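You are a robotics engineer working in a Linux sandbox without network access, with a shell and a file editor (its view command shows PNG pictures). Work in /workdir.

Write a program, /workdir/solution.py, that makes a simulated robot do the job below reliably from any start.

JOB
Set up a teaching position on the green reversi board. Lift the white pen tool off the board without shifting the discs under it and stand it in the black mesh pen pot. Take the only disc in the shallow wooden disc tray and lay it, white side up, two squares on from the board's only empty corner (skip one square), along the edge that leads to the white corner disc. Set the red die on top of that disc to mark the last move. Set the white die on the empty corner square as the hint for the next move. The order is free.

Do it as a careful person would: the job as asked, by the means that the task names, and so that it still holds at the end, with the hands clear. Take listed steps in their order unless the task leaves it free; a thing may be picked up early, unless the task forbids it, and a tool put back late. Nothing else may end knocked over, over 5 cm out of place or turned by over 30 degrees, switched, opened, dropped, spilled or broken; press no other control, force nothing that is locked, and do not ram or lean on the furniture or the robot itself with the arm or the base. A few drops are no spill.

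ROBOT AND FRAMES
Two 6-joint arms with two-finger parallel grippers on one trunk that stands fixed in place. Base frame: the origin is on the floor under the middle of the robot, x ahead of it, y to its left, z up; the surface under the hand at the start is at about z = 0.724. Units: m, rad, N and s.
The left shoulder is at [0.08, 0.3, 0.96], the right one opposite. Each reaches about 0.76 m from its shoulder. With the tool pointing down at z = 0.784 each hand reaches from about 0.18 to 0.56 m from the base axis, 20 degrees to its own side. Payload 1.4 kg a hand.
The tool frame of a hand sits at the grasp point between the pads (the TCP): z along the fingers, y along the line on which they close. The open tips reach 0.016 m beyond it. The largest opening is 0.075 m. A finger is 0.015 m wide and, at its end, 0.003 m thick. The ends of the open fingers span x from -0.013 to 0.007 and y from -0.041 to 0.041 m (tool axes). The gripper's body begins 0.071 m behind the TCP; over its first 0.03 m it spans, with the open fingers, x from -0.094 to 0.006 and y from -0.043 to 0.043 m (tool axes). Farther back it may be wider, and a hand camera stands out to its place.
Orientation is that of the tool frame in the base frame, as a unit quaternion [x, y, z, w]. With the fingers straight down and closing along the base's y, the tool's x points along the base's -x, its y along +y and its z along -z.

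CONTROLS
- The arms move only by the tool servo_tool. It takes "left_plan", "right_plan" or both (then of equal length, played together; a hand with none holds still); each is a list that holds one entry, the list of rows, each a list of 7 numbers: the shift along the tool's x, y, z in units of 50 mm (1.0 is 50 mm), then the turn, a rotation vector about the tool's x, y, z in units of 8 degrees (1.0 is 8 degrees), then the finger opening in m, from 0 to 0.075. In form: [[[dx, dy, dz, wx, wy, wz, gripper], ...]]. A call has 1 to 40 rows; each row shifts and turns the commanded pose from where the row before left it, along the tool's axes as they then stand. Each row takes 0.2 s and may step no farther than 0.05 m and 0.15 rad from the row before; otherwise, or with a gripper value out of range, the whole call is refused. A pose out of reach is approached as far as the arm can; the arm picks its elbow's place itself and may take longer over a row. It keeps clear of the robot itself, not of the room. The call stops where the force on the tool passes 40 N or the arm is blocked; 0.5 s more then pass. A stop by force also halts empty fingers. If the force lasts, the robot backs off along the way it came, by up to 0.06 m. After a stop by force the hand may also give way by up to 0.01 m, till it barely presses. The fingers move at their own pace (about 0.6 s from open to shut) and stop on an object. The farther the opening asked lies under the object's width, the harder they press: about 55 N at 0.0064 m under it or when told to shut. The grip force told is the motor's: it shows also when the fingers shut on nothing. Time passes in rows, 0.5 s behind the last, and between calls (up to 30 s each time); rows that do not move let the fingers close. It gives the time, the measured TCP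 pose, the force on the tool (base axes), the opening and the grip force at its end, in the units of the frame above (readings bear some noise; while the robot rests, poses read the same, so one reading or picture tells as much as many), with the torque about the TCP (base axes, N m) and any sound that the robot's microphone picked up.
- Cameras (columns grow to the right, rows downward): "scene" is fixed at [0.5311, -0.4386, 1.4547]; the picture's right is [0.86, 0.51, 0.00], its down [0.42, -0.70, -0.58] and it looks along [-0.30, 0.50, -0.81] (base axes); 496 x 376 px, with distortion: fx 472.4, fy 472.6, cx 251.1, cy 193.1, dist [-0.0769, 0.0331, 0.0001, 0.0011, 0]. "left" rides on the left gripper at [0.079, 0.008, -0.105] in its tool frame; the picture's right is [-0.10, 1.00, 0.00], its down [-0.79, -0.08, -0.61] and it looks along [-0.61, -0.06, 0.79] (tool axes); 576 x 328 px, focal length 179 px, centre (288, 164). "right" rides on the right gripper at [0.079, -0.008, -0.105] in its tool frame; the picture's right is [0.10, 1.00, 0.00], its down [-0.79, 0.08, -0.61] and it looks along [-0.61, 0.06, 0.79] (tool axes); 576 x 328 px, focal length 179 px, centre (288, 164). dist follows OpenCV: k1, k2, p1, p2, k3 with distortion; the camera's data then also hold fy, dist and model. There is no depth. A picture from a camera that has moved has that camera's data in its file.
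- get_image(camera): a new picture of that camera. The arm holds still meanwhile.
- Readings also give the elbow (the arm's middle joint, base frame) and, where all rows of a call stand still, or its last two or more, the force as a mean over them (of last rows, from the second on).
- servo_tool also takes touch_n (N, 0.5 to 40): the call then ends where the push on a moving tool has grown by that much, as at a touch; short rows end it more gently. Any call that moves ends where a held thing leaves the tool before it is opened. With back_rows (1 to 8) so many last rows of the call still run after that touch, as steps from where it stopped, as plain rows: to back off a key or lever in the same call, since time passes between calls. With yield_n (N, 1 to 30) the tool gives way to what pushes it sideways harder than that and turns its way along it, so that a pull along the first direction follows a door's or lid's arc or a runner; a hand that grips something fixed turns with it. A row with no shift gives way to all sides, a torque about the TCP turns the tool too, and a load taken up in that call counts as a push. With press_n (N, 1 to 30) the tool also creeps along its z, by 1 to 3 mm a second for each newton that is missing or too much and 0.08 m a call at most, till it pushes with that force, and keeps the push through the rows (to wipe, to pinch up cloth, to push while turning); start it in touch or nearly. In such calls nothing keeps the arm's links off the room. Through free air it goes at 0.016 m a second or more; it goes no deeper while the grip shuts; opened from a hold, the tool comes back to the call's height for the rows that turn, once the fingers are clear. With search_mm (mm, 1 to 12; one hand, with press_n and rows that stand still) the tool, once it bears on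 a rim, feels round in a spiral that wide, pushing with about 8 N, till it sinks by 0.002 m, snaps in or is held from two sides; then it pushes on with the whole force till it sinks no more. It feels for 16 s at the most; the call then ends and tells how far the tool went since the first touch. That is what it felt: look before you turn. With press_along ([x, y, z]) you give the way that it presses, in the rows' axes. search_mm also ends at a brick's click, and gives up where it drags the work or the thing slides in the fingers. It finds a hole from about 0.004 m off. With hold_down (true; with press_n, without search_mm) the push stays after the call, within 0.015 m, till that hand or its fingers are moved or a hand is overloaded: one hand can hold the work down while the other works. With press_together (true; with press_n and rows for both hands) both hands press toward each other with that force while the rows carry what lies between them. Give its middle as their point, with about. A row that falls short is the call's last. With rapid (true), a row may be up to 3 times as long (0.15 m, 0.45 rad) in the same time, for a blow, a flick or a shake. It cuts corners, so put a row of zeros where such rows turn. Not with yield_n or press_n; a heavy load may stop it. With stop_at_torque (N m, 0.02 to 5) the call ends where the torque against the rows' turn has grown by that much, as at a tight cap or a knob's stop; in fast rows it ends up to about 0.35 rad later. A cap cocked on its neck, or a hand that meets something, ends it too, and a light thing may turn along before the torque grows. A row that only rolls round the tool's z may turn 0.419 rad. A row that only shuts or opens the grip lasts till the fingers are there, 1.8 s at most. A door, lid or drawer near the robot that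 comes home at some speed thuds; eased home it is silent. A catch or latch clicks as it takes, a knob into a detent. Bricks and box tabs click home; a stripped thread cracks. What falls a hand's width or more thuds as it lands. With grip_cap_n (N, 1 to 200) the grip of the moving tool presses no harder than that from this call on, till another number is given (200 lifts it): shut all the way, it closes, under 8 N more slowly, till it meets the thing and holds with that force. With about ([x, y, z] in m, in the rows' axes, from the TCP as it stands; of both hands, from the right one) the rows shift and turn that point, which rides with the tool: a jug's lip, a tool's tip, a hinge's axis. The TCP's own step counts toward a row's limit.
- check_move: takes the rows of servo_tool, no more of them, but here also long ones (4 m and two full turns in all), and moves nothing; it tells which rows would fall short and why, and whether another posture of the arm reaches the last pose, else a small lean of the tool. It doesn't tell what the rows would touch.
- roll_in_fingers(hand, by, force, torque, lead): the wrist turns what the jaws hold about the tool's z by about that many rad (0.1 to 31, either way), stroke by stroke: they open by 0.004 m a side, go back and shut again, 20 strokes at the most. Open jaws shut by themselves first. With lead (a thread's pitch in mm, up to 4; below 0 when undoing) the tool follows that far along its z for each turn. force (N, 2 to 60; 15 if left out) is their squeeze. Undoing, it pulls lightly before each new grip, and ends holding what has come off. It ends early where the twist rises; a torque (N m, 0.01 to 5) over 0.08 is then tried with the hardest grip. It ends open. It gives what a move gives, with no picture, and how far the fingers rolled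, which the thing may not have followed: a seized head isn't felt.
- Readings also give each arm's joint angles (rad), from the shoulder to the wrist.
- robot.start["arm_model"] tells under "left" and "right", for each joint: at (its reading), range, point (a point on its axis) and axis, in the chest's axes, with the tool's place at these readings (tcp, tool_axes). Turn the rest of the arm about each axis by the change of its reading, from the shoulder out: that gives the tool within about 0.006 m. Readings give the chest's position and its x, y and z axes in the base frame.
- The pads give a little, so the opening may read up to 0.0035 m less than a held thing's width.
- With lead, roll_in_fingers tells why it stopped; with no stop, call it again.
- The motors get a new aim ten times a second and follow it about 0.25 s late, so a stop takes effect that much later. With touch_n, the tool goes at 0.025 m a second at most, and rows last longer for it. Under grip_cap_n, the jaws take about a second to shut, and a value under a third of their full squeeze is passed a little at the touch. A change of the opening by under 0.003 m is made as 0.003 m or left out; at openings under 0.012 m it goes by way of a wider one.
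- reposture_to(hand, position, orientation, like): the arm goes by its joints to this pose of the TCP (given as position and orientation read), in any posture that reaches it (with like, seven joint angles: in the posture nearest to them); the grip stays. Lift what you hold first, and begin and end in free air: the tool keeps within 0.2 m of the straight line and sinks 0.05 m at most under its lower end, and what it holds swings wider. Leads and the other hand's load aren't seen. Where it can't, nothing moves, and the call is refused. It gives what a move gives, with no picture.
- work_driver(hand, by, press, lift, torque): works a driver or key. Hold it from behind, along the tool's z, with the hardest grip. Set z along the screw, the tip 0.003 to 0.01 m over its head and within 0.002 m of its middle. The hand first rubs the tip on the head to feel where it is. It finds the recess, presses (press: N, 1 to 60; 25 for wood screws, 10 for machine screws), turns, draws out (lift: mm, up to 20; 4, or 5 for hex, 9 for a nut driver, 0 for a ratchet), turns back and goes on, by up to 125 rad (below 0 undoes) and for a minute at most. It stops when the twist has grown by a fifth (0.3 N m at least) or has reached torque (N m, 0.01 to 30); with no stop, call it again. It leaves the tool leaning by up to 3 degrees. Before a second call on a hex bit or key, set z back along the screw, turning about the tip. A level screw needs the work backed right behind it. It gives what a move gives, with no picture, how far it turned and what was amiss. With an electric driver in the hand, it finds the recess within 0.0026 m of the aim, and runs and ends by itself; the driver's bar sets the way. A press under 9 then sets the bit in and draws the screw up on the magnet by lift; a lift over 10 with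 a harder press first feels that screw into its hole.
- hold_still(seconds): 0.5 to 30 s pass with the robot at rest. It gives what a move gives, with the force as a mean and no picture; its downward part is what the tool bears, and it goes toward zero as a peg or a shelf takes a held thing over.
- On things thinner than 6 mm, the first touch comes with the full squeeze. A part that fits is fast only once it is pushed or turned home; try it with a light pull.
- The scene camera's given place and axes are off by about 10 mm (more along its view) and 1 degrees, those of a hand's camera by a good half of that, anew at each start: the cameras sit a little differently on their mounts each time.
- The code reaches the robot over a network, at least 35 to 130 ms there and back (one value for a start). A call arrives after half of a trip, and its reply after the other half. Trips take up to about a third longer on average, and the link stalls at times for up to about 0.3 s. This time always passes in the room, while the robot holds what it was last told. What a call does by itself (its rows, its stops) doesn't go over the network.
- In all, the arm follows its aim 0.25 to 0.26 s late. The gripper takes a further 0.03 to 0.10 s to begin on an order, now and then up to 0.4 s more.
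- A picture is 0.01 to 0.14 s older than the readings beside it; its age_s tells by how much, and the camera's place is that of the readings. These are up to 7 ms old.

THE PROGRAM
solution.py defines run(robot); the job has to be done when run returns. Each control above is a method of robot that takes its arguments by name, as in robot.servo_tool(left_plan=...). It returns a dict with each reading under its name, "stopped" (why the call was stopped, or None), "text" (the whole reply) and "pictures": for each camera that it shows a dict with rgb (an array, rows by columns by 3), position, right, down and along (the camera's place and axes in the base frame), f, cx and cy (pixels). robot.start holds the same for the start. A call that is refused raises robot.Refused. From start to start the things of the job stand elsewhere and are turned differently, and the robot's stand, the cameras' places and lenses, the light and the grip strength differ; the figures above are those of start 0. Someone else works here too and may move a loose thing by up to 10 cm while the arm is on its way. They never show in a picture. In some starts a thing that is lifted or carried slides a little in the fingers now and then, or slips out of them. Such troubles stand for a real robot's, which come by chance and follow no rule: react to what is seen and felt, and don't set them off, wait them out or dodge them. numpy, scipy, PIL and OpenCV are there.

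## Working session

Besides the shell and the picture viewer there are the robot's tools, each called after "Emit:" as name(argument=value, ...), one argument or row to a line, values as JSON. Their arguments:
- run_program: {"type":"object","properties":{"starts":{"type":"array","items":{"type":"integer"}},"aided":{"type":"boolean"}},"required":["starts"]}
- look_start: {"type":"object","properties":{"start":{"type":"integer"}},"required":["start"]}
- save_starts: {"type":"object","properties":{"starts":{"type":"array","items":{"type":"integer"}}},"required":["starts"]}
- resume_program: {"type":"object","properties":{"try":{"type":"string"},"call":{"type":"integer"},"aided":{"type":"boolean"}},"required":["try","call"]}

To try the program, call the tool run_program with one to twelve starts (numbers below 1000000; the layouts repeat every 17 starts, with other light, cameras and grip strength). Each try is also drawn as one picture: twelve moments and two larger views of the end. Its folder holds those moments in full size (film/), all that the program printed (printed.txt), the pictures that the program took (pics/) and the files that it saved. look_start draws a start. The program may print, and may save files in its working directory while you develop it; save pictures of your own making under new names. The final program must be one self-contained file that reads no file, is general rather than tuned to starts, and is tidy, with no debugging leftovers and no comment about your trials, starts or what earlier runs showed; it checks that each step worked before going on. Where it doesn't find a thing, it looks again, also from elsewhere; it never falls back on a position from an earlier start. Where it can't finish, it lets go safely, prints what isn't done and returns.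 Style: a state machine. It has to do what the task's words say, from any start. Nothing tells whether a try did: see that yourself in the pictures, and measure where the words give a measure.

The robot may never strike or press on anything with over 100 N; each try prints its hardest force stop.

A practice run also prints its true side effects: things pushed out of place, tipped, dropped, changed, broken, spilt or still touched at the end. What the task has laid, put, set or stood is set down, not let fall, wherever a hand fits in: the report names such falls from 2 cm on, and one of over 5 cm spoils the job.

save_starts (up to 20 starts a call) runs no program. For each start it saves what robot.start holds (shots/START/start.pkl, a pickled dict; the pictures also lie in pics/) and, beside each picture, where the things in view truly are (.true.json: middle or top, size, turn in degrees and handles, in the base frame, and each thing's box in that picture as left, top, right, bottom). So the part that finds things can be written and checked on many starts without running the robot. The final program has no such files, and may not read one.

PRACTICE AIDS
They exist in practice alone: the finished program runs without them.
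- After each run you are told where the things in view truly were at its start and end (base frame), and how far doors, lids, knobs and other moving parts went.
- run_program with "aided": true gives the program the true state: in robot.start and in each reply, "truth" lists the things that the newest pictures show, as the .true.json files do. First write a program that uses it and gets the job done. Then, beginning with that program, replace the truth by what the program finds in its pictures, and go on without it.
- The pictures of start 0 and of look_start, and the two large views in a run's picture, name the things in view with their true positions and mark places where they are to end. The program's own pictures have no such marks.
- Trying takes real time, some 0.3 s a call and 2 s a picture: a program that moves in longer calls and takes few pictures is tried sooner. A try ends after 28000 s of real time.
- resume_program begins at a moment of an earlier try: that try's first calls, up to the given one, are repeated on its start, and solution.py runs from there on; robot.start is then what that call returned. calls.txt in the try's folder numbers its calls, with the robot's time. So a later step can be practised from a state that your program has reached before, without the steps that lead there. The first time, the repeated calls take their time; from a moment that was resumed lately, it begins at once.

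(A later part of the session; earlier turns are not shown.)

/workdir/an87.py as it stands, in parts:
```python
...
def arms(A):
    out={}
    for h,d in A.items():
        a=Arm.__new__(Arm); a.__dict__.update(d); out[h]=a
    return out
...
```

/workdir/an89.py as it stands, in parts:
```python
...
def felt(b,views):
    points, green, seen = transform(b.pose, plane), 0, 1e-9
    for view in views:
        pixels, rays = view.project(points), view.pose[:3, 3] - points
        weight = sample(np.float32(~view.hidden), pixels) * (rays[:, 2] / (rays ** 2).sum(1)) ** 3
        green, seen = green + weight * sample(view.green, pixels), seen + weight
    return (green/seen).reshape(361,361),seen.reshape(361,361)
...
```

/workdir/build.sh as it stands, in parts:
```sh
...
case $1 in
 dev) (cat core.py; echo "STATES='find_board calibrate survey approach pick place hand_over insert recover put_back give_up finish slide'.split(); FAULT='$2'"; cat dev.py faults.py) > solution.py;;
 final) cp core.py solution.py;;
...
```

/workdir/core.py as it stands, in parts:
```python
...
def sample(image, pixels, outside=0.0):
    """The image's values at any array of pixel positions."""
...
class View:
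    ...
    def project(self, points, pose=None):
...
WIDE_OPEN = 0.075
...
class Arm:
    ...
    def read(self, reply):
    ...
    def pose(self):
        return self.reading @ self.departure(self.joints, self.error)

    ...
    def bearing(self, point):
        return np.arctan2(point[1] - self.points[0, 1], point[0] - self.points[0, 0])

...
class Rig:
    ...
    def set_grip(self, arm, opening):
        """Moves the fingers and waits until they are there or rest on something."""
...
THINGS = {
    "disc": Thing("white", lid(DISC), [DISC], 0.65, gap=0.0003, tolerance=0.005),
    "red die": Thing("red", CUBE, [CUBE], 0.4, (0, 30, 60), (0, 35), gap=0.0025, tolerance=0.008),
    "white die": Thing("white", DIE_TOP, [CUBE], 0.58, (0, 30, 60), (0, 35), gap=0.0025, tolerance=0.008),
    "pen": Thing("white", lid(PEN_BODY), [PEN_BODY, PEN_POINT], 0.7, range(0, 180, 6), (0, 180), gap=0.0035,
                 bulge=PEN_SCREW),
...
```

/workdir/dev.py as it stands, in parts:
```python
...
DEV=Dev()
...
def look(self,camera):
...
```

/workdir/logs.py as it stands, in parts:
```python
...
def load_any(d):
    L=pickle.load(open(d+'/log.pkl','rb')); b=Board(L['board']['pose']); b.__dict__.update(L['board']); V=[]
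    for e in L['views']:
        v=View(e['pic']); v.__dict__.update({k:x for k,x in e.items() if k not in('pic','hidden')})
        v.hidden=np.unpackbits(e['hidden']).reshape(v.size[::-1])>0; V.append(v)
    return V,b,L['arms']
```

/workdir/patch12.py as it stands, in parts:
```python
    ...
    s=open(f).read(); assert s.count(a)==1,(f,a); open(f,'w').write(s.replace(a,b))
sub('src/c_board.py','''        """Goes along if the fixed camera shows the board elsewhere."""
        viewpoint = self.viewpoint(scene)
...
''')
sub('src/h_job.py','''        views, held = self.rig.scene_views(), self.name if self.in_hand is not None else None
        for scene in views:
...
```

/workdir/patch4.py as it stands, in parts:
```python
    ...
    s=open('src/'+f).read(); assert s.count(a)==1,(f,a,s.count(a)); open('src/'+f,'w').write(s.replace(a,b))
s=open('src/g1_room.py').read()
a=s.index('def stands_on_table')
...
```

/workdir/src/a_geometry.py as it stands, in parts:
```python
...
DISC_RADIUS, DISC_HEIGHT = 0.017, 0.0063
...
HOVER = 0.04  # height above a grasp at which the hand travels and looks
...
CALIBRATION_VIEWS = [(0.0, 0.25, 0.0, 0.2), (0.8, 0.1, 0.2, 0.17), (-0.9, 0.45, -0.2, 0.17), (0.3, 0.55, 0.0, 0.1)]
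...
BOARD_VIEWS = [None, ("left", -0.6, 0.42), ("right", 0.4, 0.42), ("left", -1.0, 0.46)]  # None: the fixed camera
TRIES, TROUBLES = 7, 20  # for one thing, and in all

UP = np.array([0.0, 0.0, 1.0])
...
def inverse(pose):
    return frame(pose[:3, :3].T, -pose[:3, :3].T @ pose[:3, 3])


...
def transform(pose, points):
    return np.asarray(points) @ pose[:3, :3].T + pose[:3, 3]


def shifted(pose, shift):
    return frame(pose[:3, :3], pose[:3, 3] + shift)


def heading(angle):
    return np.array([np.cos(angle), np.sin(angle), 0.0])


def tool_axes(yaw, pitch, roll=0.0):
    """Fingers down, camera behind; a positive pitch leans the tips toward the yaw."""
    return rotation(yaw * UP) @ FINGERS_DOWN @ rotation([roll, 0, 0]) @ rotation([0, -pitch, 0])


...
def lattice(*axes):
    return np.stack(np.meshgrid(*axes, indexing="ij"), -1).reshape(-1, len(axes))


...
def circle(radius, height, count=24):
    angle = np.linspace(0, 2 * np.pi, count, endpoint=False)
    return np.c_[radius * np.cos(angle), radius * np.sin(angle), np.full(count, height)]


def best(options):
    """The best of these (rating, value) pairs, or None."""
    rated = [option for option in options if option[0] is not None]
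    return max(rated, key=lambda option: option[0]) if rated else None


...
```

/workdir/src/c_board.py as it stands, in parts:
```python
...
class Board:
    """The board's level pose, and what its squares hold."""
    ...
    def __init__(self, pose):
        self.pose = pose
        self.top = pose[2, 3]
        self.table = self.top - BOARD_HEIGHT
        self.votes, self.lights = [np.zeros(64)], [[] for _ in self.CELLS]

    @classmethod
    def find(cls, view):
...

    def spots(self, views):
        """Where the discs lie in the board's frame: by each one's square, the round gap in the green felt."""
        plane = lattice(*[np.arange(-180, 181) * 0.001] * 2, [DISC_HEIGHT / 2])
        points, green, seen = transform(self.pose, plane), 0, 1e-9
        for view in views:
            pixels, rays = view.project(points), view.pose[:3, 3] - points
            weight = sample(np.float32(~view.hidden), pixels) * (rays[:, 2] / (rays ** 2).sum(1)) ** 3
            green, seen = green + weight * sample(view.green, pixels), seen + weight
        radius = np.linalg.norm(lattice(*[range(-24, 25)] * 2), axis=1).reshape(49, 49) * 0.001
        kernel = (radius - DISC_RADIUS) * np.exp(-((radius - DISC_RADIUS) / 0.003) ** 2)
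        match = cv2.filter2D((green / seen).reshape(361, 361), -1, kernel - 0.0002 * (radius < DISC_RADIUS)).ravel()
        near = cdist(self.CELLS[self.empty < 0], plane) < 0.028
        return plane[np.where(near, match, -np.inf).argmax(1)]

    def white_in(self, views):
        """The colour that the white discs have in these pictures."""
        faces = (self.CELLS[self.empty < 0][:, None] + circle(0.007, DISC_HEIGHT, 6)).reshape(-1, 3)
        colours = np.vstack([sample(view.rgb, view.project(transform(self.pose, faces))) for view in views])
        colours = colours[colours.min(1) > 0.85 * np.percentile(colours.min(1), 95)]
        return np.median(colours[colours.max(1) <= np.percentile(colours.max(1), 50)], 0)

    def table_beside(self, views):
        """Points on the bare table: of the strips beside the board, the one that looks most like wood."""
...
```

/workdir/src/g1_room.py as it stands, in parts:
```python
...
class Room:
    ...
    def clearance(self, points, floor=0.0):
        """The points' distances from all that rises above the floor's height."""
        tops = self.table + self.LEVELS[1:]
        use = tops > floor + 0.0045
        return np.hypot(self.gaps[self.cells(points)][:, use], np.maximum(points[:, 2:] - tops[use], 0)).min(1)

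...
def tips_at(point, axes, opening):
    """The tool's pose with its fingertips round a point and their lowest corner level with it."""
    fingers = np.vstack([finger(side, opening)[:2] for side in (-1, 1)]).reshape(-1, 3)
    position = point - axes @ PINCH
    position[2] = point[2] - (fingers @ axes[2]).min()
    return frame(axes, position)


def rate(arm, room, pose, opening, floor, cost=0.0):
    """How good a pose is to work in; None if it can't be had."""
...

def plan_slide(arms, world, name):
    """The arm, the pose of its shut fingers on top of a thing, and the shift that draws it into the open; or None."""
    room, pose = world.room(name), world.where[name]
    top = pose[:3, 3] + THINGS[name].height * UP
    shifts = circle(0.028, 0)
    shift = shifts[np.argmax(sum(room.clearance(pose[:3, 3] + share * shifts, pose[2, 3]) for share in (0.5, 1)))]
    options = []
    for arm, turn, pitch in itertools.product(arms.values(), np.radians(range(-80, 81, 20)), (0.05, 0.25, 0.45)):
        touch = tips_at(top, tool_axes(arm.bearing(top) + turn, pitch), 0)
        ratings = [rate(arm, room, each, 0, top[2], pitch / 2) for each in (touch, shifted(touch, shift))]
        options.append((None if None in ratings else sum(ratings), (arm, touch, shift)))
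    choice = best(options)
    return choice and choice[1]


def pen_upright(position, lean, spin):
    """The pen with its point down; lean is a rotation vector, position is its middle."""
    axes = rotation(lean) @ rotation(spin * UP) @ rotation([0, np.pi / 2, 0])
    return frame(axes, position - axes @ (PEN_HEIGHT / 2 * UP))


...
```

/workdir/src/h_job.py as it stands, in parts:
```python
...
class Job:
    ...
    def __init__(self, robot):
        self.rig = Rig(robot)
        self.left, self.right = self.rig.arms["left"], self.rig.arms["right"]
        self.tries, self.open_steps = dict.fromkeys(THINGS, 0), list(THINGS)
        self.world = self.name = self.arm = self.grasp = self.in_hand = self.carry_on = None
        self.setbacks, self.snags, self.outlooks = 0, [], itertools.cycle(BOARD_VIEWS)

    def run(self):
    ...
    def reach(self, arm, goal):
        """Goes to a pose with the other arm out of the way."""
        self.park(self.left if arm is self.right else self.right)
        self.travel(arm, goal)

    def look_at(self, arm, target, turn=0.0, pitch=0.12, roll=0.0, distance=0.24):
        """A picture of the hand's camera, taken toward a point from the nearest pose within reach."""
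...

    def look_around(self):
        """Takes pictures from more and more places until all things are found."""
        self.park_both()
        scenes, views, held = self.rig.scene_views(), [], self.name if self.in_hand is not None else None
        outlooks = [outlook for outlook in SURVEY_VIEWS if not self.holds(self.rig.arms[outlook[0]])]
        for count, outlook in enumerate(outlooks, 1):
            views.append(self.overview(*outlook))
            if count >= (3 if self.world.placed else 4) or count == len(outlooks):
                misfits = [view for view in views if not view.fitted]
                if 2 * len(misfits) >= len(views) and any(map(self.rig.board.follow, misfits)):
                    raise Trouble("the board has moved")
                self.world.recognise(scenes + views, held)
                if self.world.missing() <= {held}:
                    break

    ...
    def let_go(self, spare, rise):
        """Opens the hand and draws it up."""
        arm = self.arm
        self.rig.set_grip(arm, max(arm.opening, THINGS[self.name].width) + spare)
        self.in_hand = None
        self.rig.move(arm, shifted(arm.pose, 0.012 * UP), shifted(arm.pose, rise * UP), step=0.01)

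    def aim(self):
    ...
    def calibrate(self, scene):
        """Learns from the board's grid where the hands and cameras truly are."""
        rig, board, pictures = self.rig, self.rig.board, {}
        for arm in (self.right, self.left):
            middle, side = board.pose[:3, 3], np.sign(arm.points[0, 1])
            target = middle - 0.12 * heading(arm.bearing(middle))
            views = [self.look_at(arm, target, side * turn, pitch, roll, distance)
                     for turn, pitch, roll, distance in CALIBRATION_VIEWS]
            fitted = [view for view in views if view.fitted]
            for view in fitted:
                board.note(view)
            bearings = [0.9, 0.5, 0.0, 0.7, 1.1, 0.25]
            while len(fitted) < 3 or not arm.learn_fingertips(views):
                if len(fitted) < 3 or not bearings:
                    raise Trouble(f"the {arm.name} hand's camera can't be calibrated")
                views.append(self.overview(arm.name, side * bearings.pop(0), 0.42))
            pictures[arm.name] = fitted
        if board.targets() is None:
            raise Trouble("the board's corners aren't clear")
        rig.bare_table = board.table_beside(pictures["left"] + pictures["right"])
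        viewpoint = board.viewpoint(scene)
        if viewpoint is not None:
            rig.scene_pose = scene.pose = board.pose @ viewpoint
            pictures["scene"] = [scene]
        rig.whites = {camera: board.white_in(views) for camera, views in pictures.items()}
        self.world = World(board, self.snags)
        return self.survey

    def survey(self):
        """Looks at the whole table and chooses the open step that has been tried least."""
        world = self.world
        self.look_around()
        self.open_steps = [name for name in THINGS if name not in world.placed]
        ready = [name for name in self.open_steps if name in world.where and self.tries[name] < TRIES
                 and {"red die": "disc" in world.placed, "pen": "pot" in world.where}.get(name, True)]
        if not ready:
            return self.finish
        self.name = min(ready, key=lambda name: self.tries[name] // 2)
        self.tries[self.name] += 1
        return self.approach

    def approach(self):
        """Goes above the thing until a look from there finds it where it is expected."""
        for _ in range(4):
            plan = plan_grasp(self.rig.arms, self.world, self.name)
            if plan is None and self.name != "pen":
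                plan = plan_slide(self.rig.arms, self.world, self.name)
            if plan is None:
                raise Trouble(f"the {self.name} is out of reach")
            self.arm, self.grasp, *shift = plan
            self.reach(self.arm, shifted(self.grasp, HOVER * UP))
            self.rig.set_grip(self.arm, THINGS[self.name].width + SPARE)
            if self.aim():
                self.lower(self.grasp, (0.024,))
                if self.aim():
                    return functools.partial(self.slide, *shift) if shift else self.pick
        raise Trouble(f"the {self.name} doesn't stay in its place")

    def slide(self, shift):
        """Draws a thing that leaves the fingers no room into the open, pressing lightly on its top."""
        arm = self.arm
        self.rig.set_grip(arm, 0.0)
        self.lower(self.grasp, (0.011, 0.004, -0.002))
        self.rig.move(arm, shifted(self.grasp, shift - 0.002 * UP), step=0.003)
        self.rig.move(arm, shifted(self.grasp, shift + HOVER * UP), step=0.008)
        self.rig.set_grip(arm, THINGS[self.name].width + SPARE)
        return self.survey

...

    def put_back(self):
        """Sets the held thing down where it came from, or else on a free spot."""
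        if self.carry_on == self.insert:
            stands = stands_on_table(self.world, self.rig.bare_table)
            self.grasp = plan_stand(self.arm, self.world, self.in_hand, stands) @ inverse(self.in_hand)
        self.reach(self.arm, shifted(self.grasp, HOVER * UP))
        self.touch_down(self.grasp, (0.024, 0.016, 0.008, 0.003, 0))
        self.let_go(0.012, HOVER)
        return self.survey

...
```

```bash
cd /workdir && cat > patch17.py <<'EOF'
def sub(path, old, new):
    s = open(path).read()
    assert s.count(old) == 1, (path, old, s.count(old))
    open(path, 'w').write(s.replace(old, new))

sub('src/a_geometry.py', '''TRIES, TROUBLES = 7, 20  # for one thing, and in all
''', '''TRIES, TROUBLES, REPAIRS = 7, 20, 8  # for one thing, in all, and of knocked discs after a fall
''')

sub('src/c_board.py', '''        self.votes, self.lights = [np.zeros(64)], [[] for _ in self.CELLS]
''', '''        self.votes, self.lights = [np.zeros(64)], [[] for _ in self.CELLS]
        self.homes = None  # where the discs lay at first, in the board's frame
''')
s = open('src/c_board.py').read()
a, b = s.index('    def spots(self, views):'), s.index('    def white_in(self, views):')
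s = s[:a] + '''    def spots(self, views, homes):
        """Where the discs lie in the board's frame: each one at home, or in a clearly rounder gap in the felt."""
        plane = lattice(*[np.arange(-180, 181) * 0.001] * 2, [DISC_HEIGHT / 2])
        points, green, seen = transform(self.pose, plane), 0, 1e-9
        for view in views:
            pixels, rays = view.project(points), view.pose[:3, 3] - points
            weight = sample(np.float32(~view.hidden), pixels) * (rays[:, 2] / (rays ** 2).sum(1)) ** 3
            green, seen = green + weight * sample(view.green, pixels), seen + weight
        edge = np.linalg.norm(lattice(*[range(-24, 25)] * 2), axis=1).reshape(49, 49) * 0.001 - DISC_RADIUS
        kernel = edge * np.exp(-(edge / 0.003) ** 2) - 0.0002 * (edge < 0)
        match = cv2.filter2D((green / seen).reshape(361, 361), -1, kernel).ravel()
        return plane[(match - 8 * cdist(homes, plane)).argmax(1)]

    def note_homes(self, views):
        cells = self.CELLS[self.empty < 0] + DISC_HEIGHT / 2 * UP
        self.homes = cells + np.clip(self.spots(views, cells) - cells, -0.002, 0.002)

    def strays(self, views):
        """The top of each disc that has left its home, and its way back; the farthest first."""
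        spots = self.spots(views, self.homes)
        tops, ways = transform(self.pose, spots + DISC_HEIGHT / 2 * UP), (self.homes - spots) @ self.pose[:3, :3].T
        lengths = np.linalg.norm(ways, axis=1)
        return [(tops[disc], ways[disc]) for disc in np.argsort(-lengths) if lengths[disc] > 0.004]

''' + s[b:]
open('src/c_board.py', 'w').write(s)

s = open('src/g1_room.py').read()
a, b = s.index('def plan_slide('), s.index('def pen_upright(')
s = s[:a] + '''def plan_slide(arms, room, top, shift):
    """The arm, the pose of its shut fingers on a thing's top, and the shift by which they draw it along; or None."""
    options = []
    for arm, turn, pitch in itertools.product(arms.values(), np.radians(range(-80, 81, 20)), (0.05, 0.25, 0.45)):
        touch = tips_at(top, tool_axes(arm.bearing(top) + turn, pitch), 0)
        ratings = [rate(arm, room, each, 0, top[2], pitch / 2) for each in (touch, shifted(touch, shift))]
        options.append((None if None in ratings else sum(ratings), (arm, touch, shift)))
    choice = best(options)
    return choice and choice[1]


def plan_way_out(arms, world, name):
    """The slide that draws a thing which leaves the fingers no room into the open, or None."""
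    room, foot, shifts = world.room(name), world.where[name][:3, 3], circle(0.028, 0)
    shift = shifts[np.argmax(sum(room.clearance(foot + share * shifts, foot[2]) for share in (0.5, 1)))]
    return plan_slide(arms, room, foot + THINGS[name].height * UP, shift)


''' + s[b:]
open('src/g1_room.py', 'w').write(s)

J = 'src/h_job.py'
sub(J, '''        self.setbacks, self.snags, self.outlooks = 0, [], itertools.cycle(BOARD_VIEWS)
''', '''        self.setbacks, self.repairs, self.snags, self.outlooks = 0, 0, [], itertools.cycle(BOARD_VIEWS)
''')
sub(J, '''    def look_around(self):
''', '''    def look_at_board(self, arm, postures):
        middle, side = self.rig.board.pose[:3, 3], np.sign(arm.points[0, 1])
        target = middle - 0.12 * heading(arm.bearing(middle))
        return [self.look_at(arm, target, side * turn, *rest) for turn, *rest in postures]

    def look_around(self):
''')
sub(J, '''            middle, side = board.pose[:3, 3], np.sign(arm.points[0, 1])
            target = middle - 0.12 * heading(arm.bearing(middle))
            views = [self.look_at(arm, target, side * turn, pitch, roll, distance)
                     for turn, pitch, roll, distance in CALIBRATION_VIEWS]
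''', '''            views, side = self.look_at_board(arm, CALIBRATION_VIEWS), np.sign(arm.points[0, 1])
''')
sub(J, '''        rig.bare_table = board.table_beside(pictures["left"] + pictures["right"])
''', '''        board.note_homes(pictures["left"] + pictures["right"])
        rig.bare_table = board.table_beside(pictures["left"] + pictures["right"])
''')
sub(J, '''        if not ready:
            return self.finish
''', '''        if not ready:
            return self.tidy if self.repairs and "pen" in world.placed else self.finish
''')
sub(J, "plan = plan_slide(self.rig.arms, self.world, self.name)", "plan = plan_way_out(self.rig.arms, self.world, self.name)")
sub(J, '''        """Draws a thing that leaves the fingers no room into the open, pressing lightly on its top."""
''', '''        """Draws a thing along, pressing lightly on its top."""
''')
sub(J, '''    def put_back(self):
''', '''    def tidy(self):
        """Finds a disc that a falling thing has knocked aside, to draw it back to where it lay."""
        rig, self.repairs = self.rig, self.repairs - 1
        views = [view for arm in (self.right, self.left) for view in self.look_at_board(arm, CALIBRATION_VIEWS[:1])]
        for top, way in rig.board.strays([view for view in views if view.fitted])[:4]:
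            plan = plan_slide(rig.arms, self.world.room(None), top, way)
            if plan is None:
                continue
            self.arm, touch, _ = plan
            self.reach(self.arm, shifted(touch, HOVER * UP))
            rig.set_grip(self.arm, WIDE_OPEN)
            view = rig.look(self.arm.name)
            for seen, shift in rig.board.strays([view]):
                if view.fitted and np.linalg.norm(seen - top) < 0.006:
                    self.grasp = shifted(touch, seen - top)
                    return functools.partial(self.slide, shift)
        self.repairs = 0
        return self.survey

    def put_back(self):
''')
sub(J, '''            self.in_hand = None
        for arm in (self.left, self.right):
''', '''            self.in_hand, self.repairs = None, REPAIRS
        for arm in (self.left, self.right):
''')
EOF
python3 patch17.py && sed -i 's/finish slide/finish slide tidy/' build.sh && cat >> dev.py <<'EOF'
_st=Board.strays
def strays(self,views):
    r=_st(self,views)
    print('strays',len(views),[(int(np.linalg.norm(self.CELLS-transform(inverse(self.pose),t+w),axis=1).argmin()),[round(float(x)*1e3) for x in -(w@self.pose[:3,:3])[:2]]) for t,w in r[:7]],
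          'true',{k:[round(float(x)*1e3) for x in (DEV.last[k]-DEV.first[k])[:2]] for k in DEV.first if np.linalg.norm(DEV.first[k]-DEV.last[k])>0.003})
    return r
Board.strays=strays
EOF
cat logs.py; cat > an90.py <<'EOF'
from logs import *
from multiprocessing import Pool
cv2.setNumThreads(1)
def truth(V,cells):
    P=np.full((len(cells),2),np.nan)
    for v in V:
        if not v.all or v.Bt is None: continue
        for t in v.all:
            if t['name']=='reversi disc':
                c=(np.array(t['centre'])-v.Bt[:3,3])[:2]; d=np.linalg.norm(cells[:,:2]-c,axis=1)
                if d.min()<0.025: P[d.argmin()]=c
    return P
def job(d):
    V,b,A=load_any(d); cal=[v for v in V if v.state=='calibrate' and v.fitted and v.camera!='scene']
    if '2022' in d: return ''
    idx=np.flatnonzero(b.empty<0); cells=b.CELLS[idx]
    b.note_homes(cal)
    T0=truth([v for v in V if v.name!='pen'],cells)
    e0=np.linalg.norm(b.homes[:,:2]-T0,axis=1)*1e3
    two=[[v for v in cal if v.camera==c][0] for c in('left','right')]
    st=b.strays(two)
    return d[5:]+' true off max %.1f home err mean %.1f max %.1f(%d) | strays '%(np.nanmax(abs(T0-cells[:,:2]))*1e3,np.nanmean(e0),np.nanmax(e0),idx[np.nanargmax(e0)])+str([(int(np.linalg.norm(b.CELLS-transform(inverse(b.pose),t+w),axis=1).argmin()),round(np.linalg.norm(w)*1e3)) for t,w in st])
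with Pool(2) as p:
    for r in p.imap(job,sorted(glob.glob('runs/032_*'))): print(r,flush=True)
EOF
./build.sh dev droppen && python3 an90.py
```

```text
from core import *
import pickle,glob,sys,time
np.set_printoptions(precision=1,suppress=True,linewidth=220)
def load(d):
    L=pickle.load(open(d+'/log.pkl','rb')); b=Board(L['board']['pose']); b.__dict__.update(L['board']); V=[]
    for e in L['views']:
        v=View(e['pic']); v.__dict__.update({k:x for k,x in e.items() if k not in('pic','hidden')})
        v.hidden=np.unpackbits(e['hidden']).reshape(v.size[::-1])>0; V.append(v)
    b.votes,b.lights=[np.zeros(64)],[[] for _ in range(64)]
    cal=[v for v in V if v.state=='calibrate'][:13]
    for v in cal[:1]+[v for v in cal[1:] if v.fitted][:8]:
        if v.camera=='scene': v.pose=[u for u in V if u.camera=='scene'][-1].pose
        b.note(v)
    b.__dict__.pop('light',None)
    return V,b,L['arms']
def zoom(v,centre,half,scale,solids=(),lines=(),gamma=0.8,hidden=False):
    c=np.round(v.project(centre)).astype(int); img=v.rgb[...,::-1]
    img=(255*(img/255)**gamma).astype(np.uint8)
    if hidden: img=img.copy(); img[v.hidden,0]=200
    M=np.float32([[scale,0,(half-c[0])*scale],[0,scale,(half-c[1])*scale]])
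    out=cv2.warpAffine(img,M,(int(2*half*scale),)*2,flags=cv2.INTER_CUBIC)
    for s,col in solids:
        p=(v.project(s)-c+half)*scale; h=cv2.convexHull(np.round(p*8).astype(np.int32)); cv2.polylines(out,[h],True,col,1,cv2.LINE_AA,3)
    for s,col in lines:
        p=(v.project(s)-c+half)*scale; cv2.polylines(out,[np.round(p*8).astype(np.int32)],False,col,1,cv2.LINE_AA,3)
    cv2.putText(out,'%d %s'%(v.call,v.camera),(3,14),0,0.5,(0,255,255),1); return out
def sheet(tiles,cols,f='v/m.png'):
    h=max(t.shape[0] for t in tiles); w=max(t.shape[1] for t in tiles); M=np.zeros((-(-len(tiles)//cols)*h,cols*w,3),np.uint8)
    for k,t in enumerate(tiles): M[k//cols*h:k//cols*h+t.shape[0],k%cols*w:k%cols*w+t.shape[1]]=t
    cv2.imwrite(f,M)
def paint(V,b):
    W={c:b.white_in([v for v in V if v.camera==c and v.state=='calibrate' and v.fitted]) for c in('left','right')}
    W['scene']=b.white_in([v for v in V if v.camera=='scene' and v.fitted][:1])
    T=b.table_beside([v for v in V if v.state=='calibrate' and v.fitted and v.camera!='scene'])
    for v in V:
        if v.camera in W: v.sort_colours(W[v.camera],T)
    return W
RUNS=['runs/009_start%d'%s for s in (1,3,7,10,14)]+sorted(glob.glob('runs/011_start*'))

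def load_any(d):
    L=pickle.load(open(d+'/log.pkl','rb')); b=Board(L['board']['pose']); b.__dict__.update(L['board']); V=[]
    for e in L['views']:
        v=View(e['pic']); v.__dict__.update({k:x for k,x in e.items() if k not in('pic','hidden')})
        v.hidden=np.unpackbits(e['hidden']).reshape(v.size[::-1])>0; V.append(v)
    return V,b,L['arms']
032_start2016 true off max 5.0 home err mean 0.7 max 3.6(47) | strays [(49, 7), (50, 6), (33, 5), (41, 4), (54, 4)]
032_start2017 true off max 5.0 home err mean 1.0 max 3.2(33) | strays [(49, 5), (54, 5), (57, 5), (50, 4), (56, 4)]
032_start2018 true off max 5.0 home err mean 0.7 max 3.6(47) | strays [(49, 7), (50, 5)]
032_start2019 true off max 4.0 home err mean 0.8 max 2.8(47) | strays [(47, 4), (50, 4)]
032_start2020 true off max 5.0 home err mean 0.9 max 3.2(40) | strays [(49, 6), (50, 6), (47, 4)]
032_start2021 true off max 4.0 home err mean 0.9 max 2.8(63) | strays [(61, 5), (47, 4)]

032_start2023 true off max 5.0 home err mean 1.1 max 3.6(47) | strays [(47, 4), (49, 4), (33, 4), (50, 4)]
032_start2024 true off max 4.0 home err mean 0.9 max 2.8(63) | strays [(49, 6), (47, 4), (50, 4)]
032_start2025 true off max 5.0 home err mean 0.8 max 3.6(47) | strays [(49, 5), (50, 5)]
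032_start2026 true off max 4.0 home err mean 0.9 max 3.2(4) | strays [(50, 5)]
032_start2027 true off max 4.0 home err mean 1.1 max 3.6(46) | strays [(54, 8), (50, 5), (49, 4)]
```

```bash
cd /workdir && cat > patch18.py <<'EOF'
def sub(path, old, new):
    s = open(path).read()
    assert s.count(old) == 1, (path, old, s.count(old))
    open(path, 'w').write(s.replace(old, new))
J = 'src/h_job.py'
sub(J, '''    def look_at_board(self, arm, postures):
''', '''    def look_at_board(self, arm):
''')
sub(J, '''        return [self.look_at(arm, target, side * turn, *rest) for turn, *rest in postures]
''', '''        return [self.look_at(arm, target, side * turn, *rest) for turn, *rest in CALIBRATION_VIEWS]
''')
sub(J, "self.look_at_board(arm, CALIBRATION_VIEWS), ", "self.look_at_board(arm), ")
sub(J, "self.look_at_board(arm, CALIBRATION_VIEWS[:1])]", "self.look_at_board(arm)]")
sub('src/c_board.py', '''        cells = self.CELLS[self.empty < 0] + DISC_HEIGHT / 2 * UP
        self.homes = cells + np.clip(self.spots(views, cells) - cells, -0.002, 0.002)
''', '''        self.homes = self.spots(views, self.CELLS[self.empty < 0] + DISC_HEIGHT / 2 * UP)
''')
EOF
python3 patch18.py && ./build.sh dev droppen && sed -i "s/st=b.strays(two)/st=b.strays(cal[1:4]+cal[5:])/" an90.py && python3 an90.py
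```

```text
032_start2016 true off max 5.0 home err mean 0.5 max 2.2(47) | strays []
032_start2017 true off max 5.0 home err mean 0.6 max 3.2(5) | strays []
032_start2018 true off max 5.0 home err mean 0.4 max 2.2(47) | strays []
032_start2019 true off max 4.0 home err mean 0.7 max 2.2(47) | strays []
032_start2020 true off max 5.0 home err mean 0.6 max 2.2(40) | strays []
032_start2021 true off max 4.0 home err mean 0.7 max 2.2(47) | strays []

032_start2023 true off max 5.0 home err mean 0.7 max 3.2(40) | strays []
032_start2024 true off max 4.0 home err mean 0.7 max 2.0(47) | strays []
032_start2025 true off max 5.0 home err mean 0.6 max 1.4(12) | strays []
032_start2026 true off max 4.0 home err mean 0.7 max 3.2(4) | strays []
032_start2027 true off max 4.0 home err mean 1.1 max 3.2(46) | strays []
```

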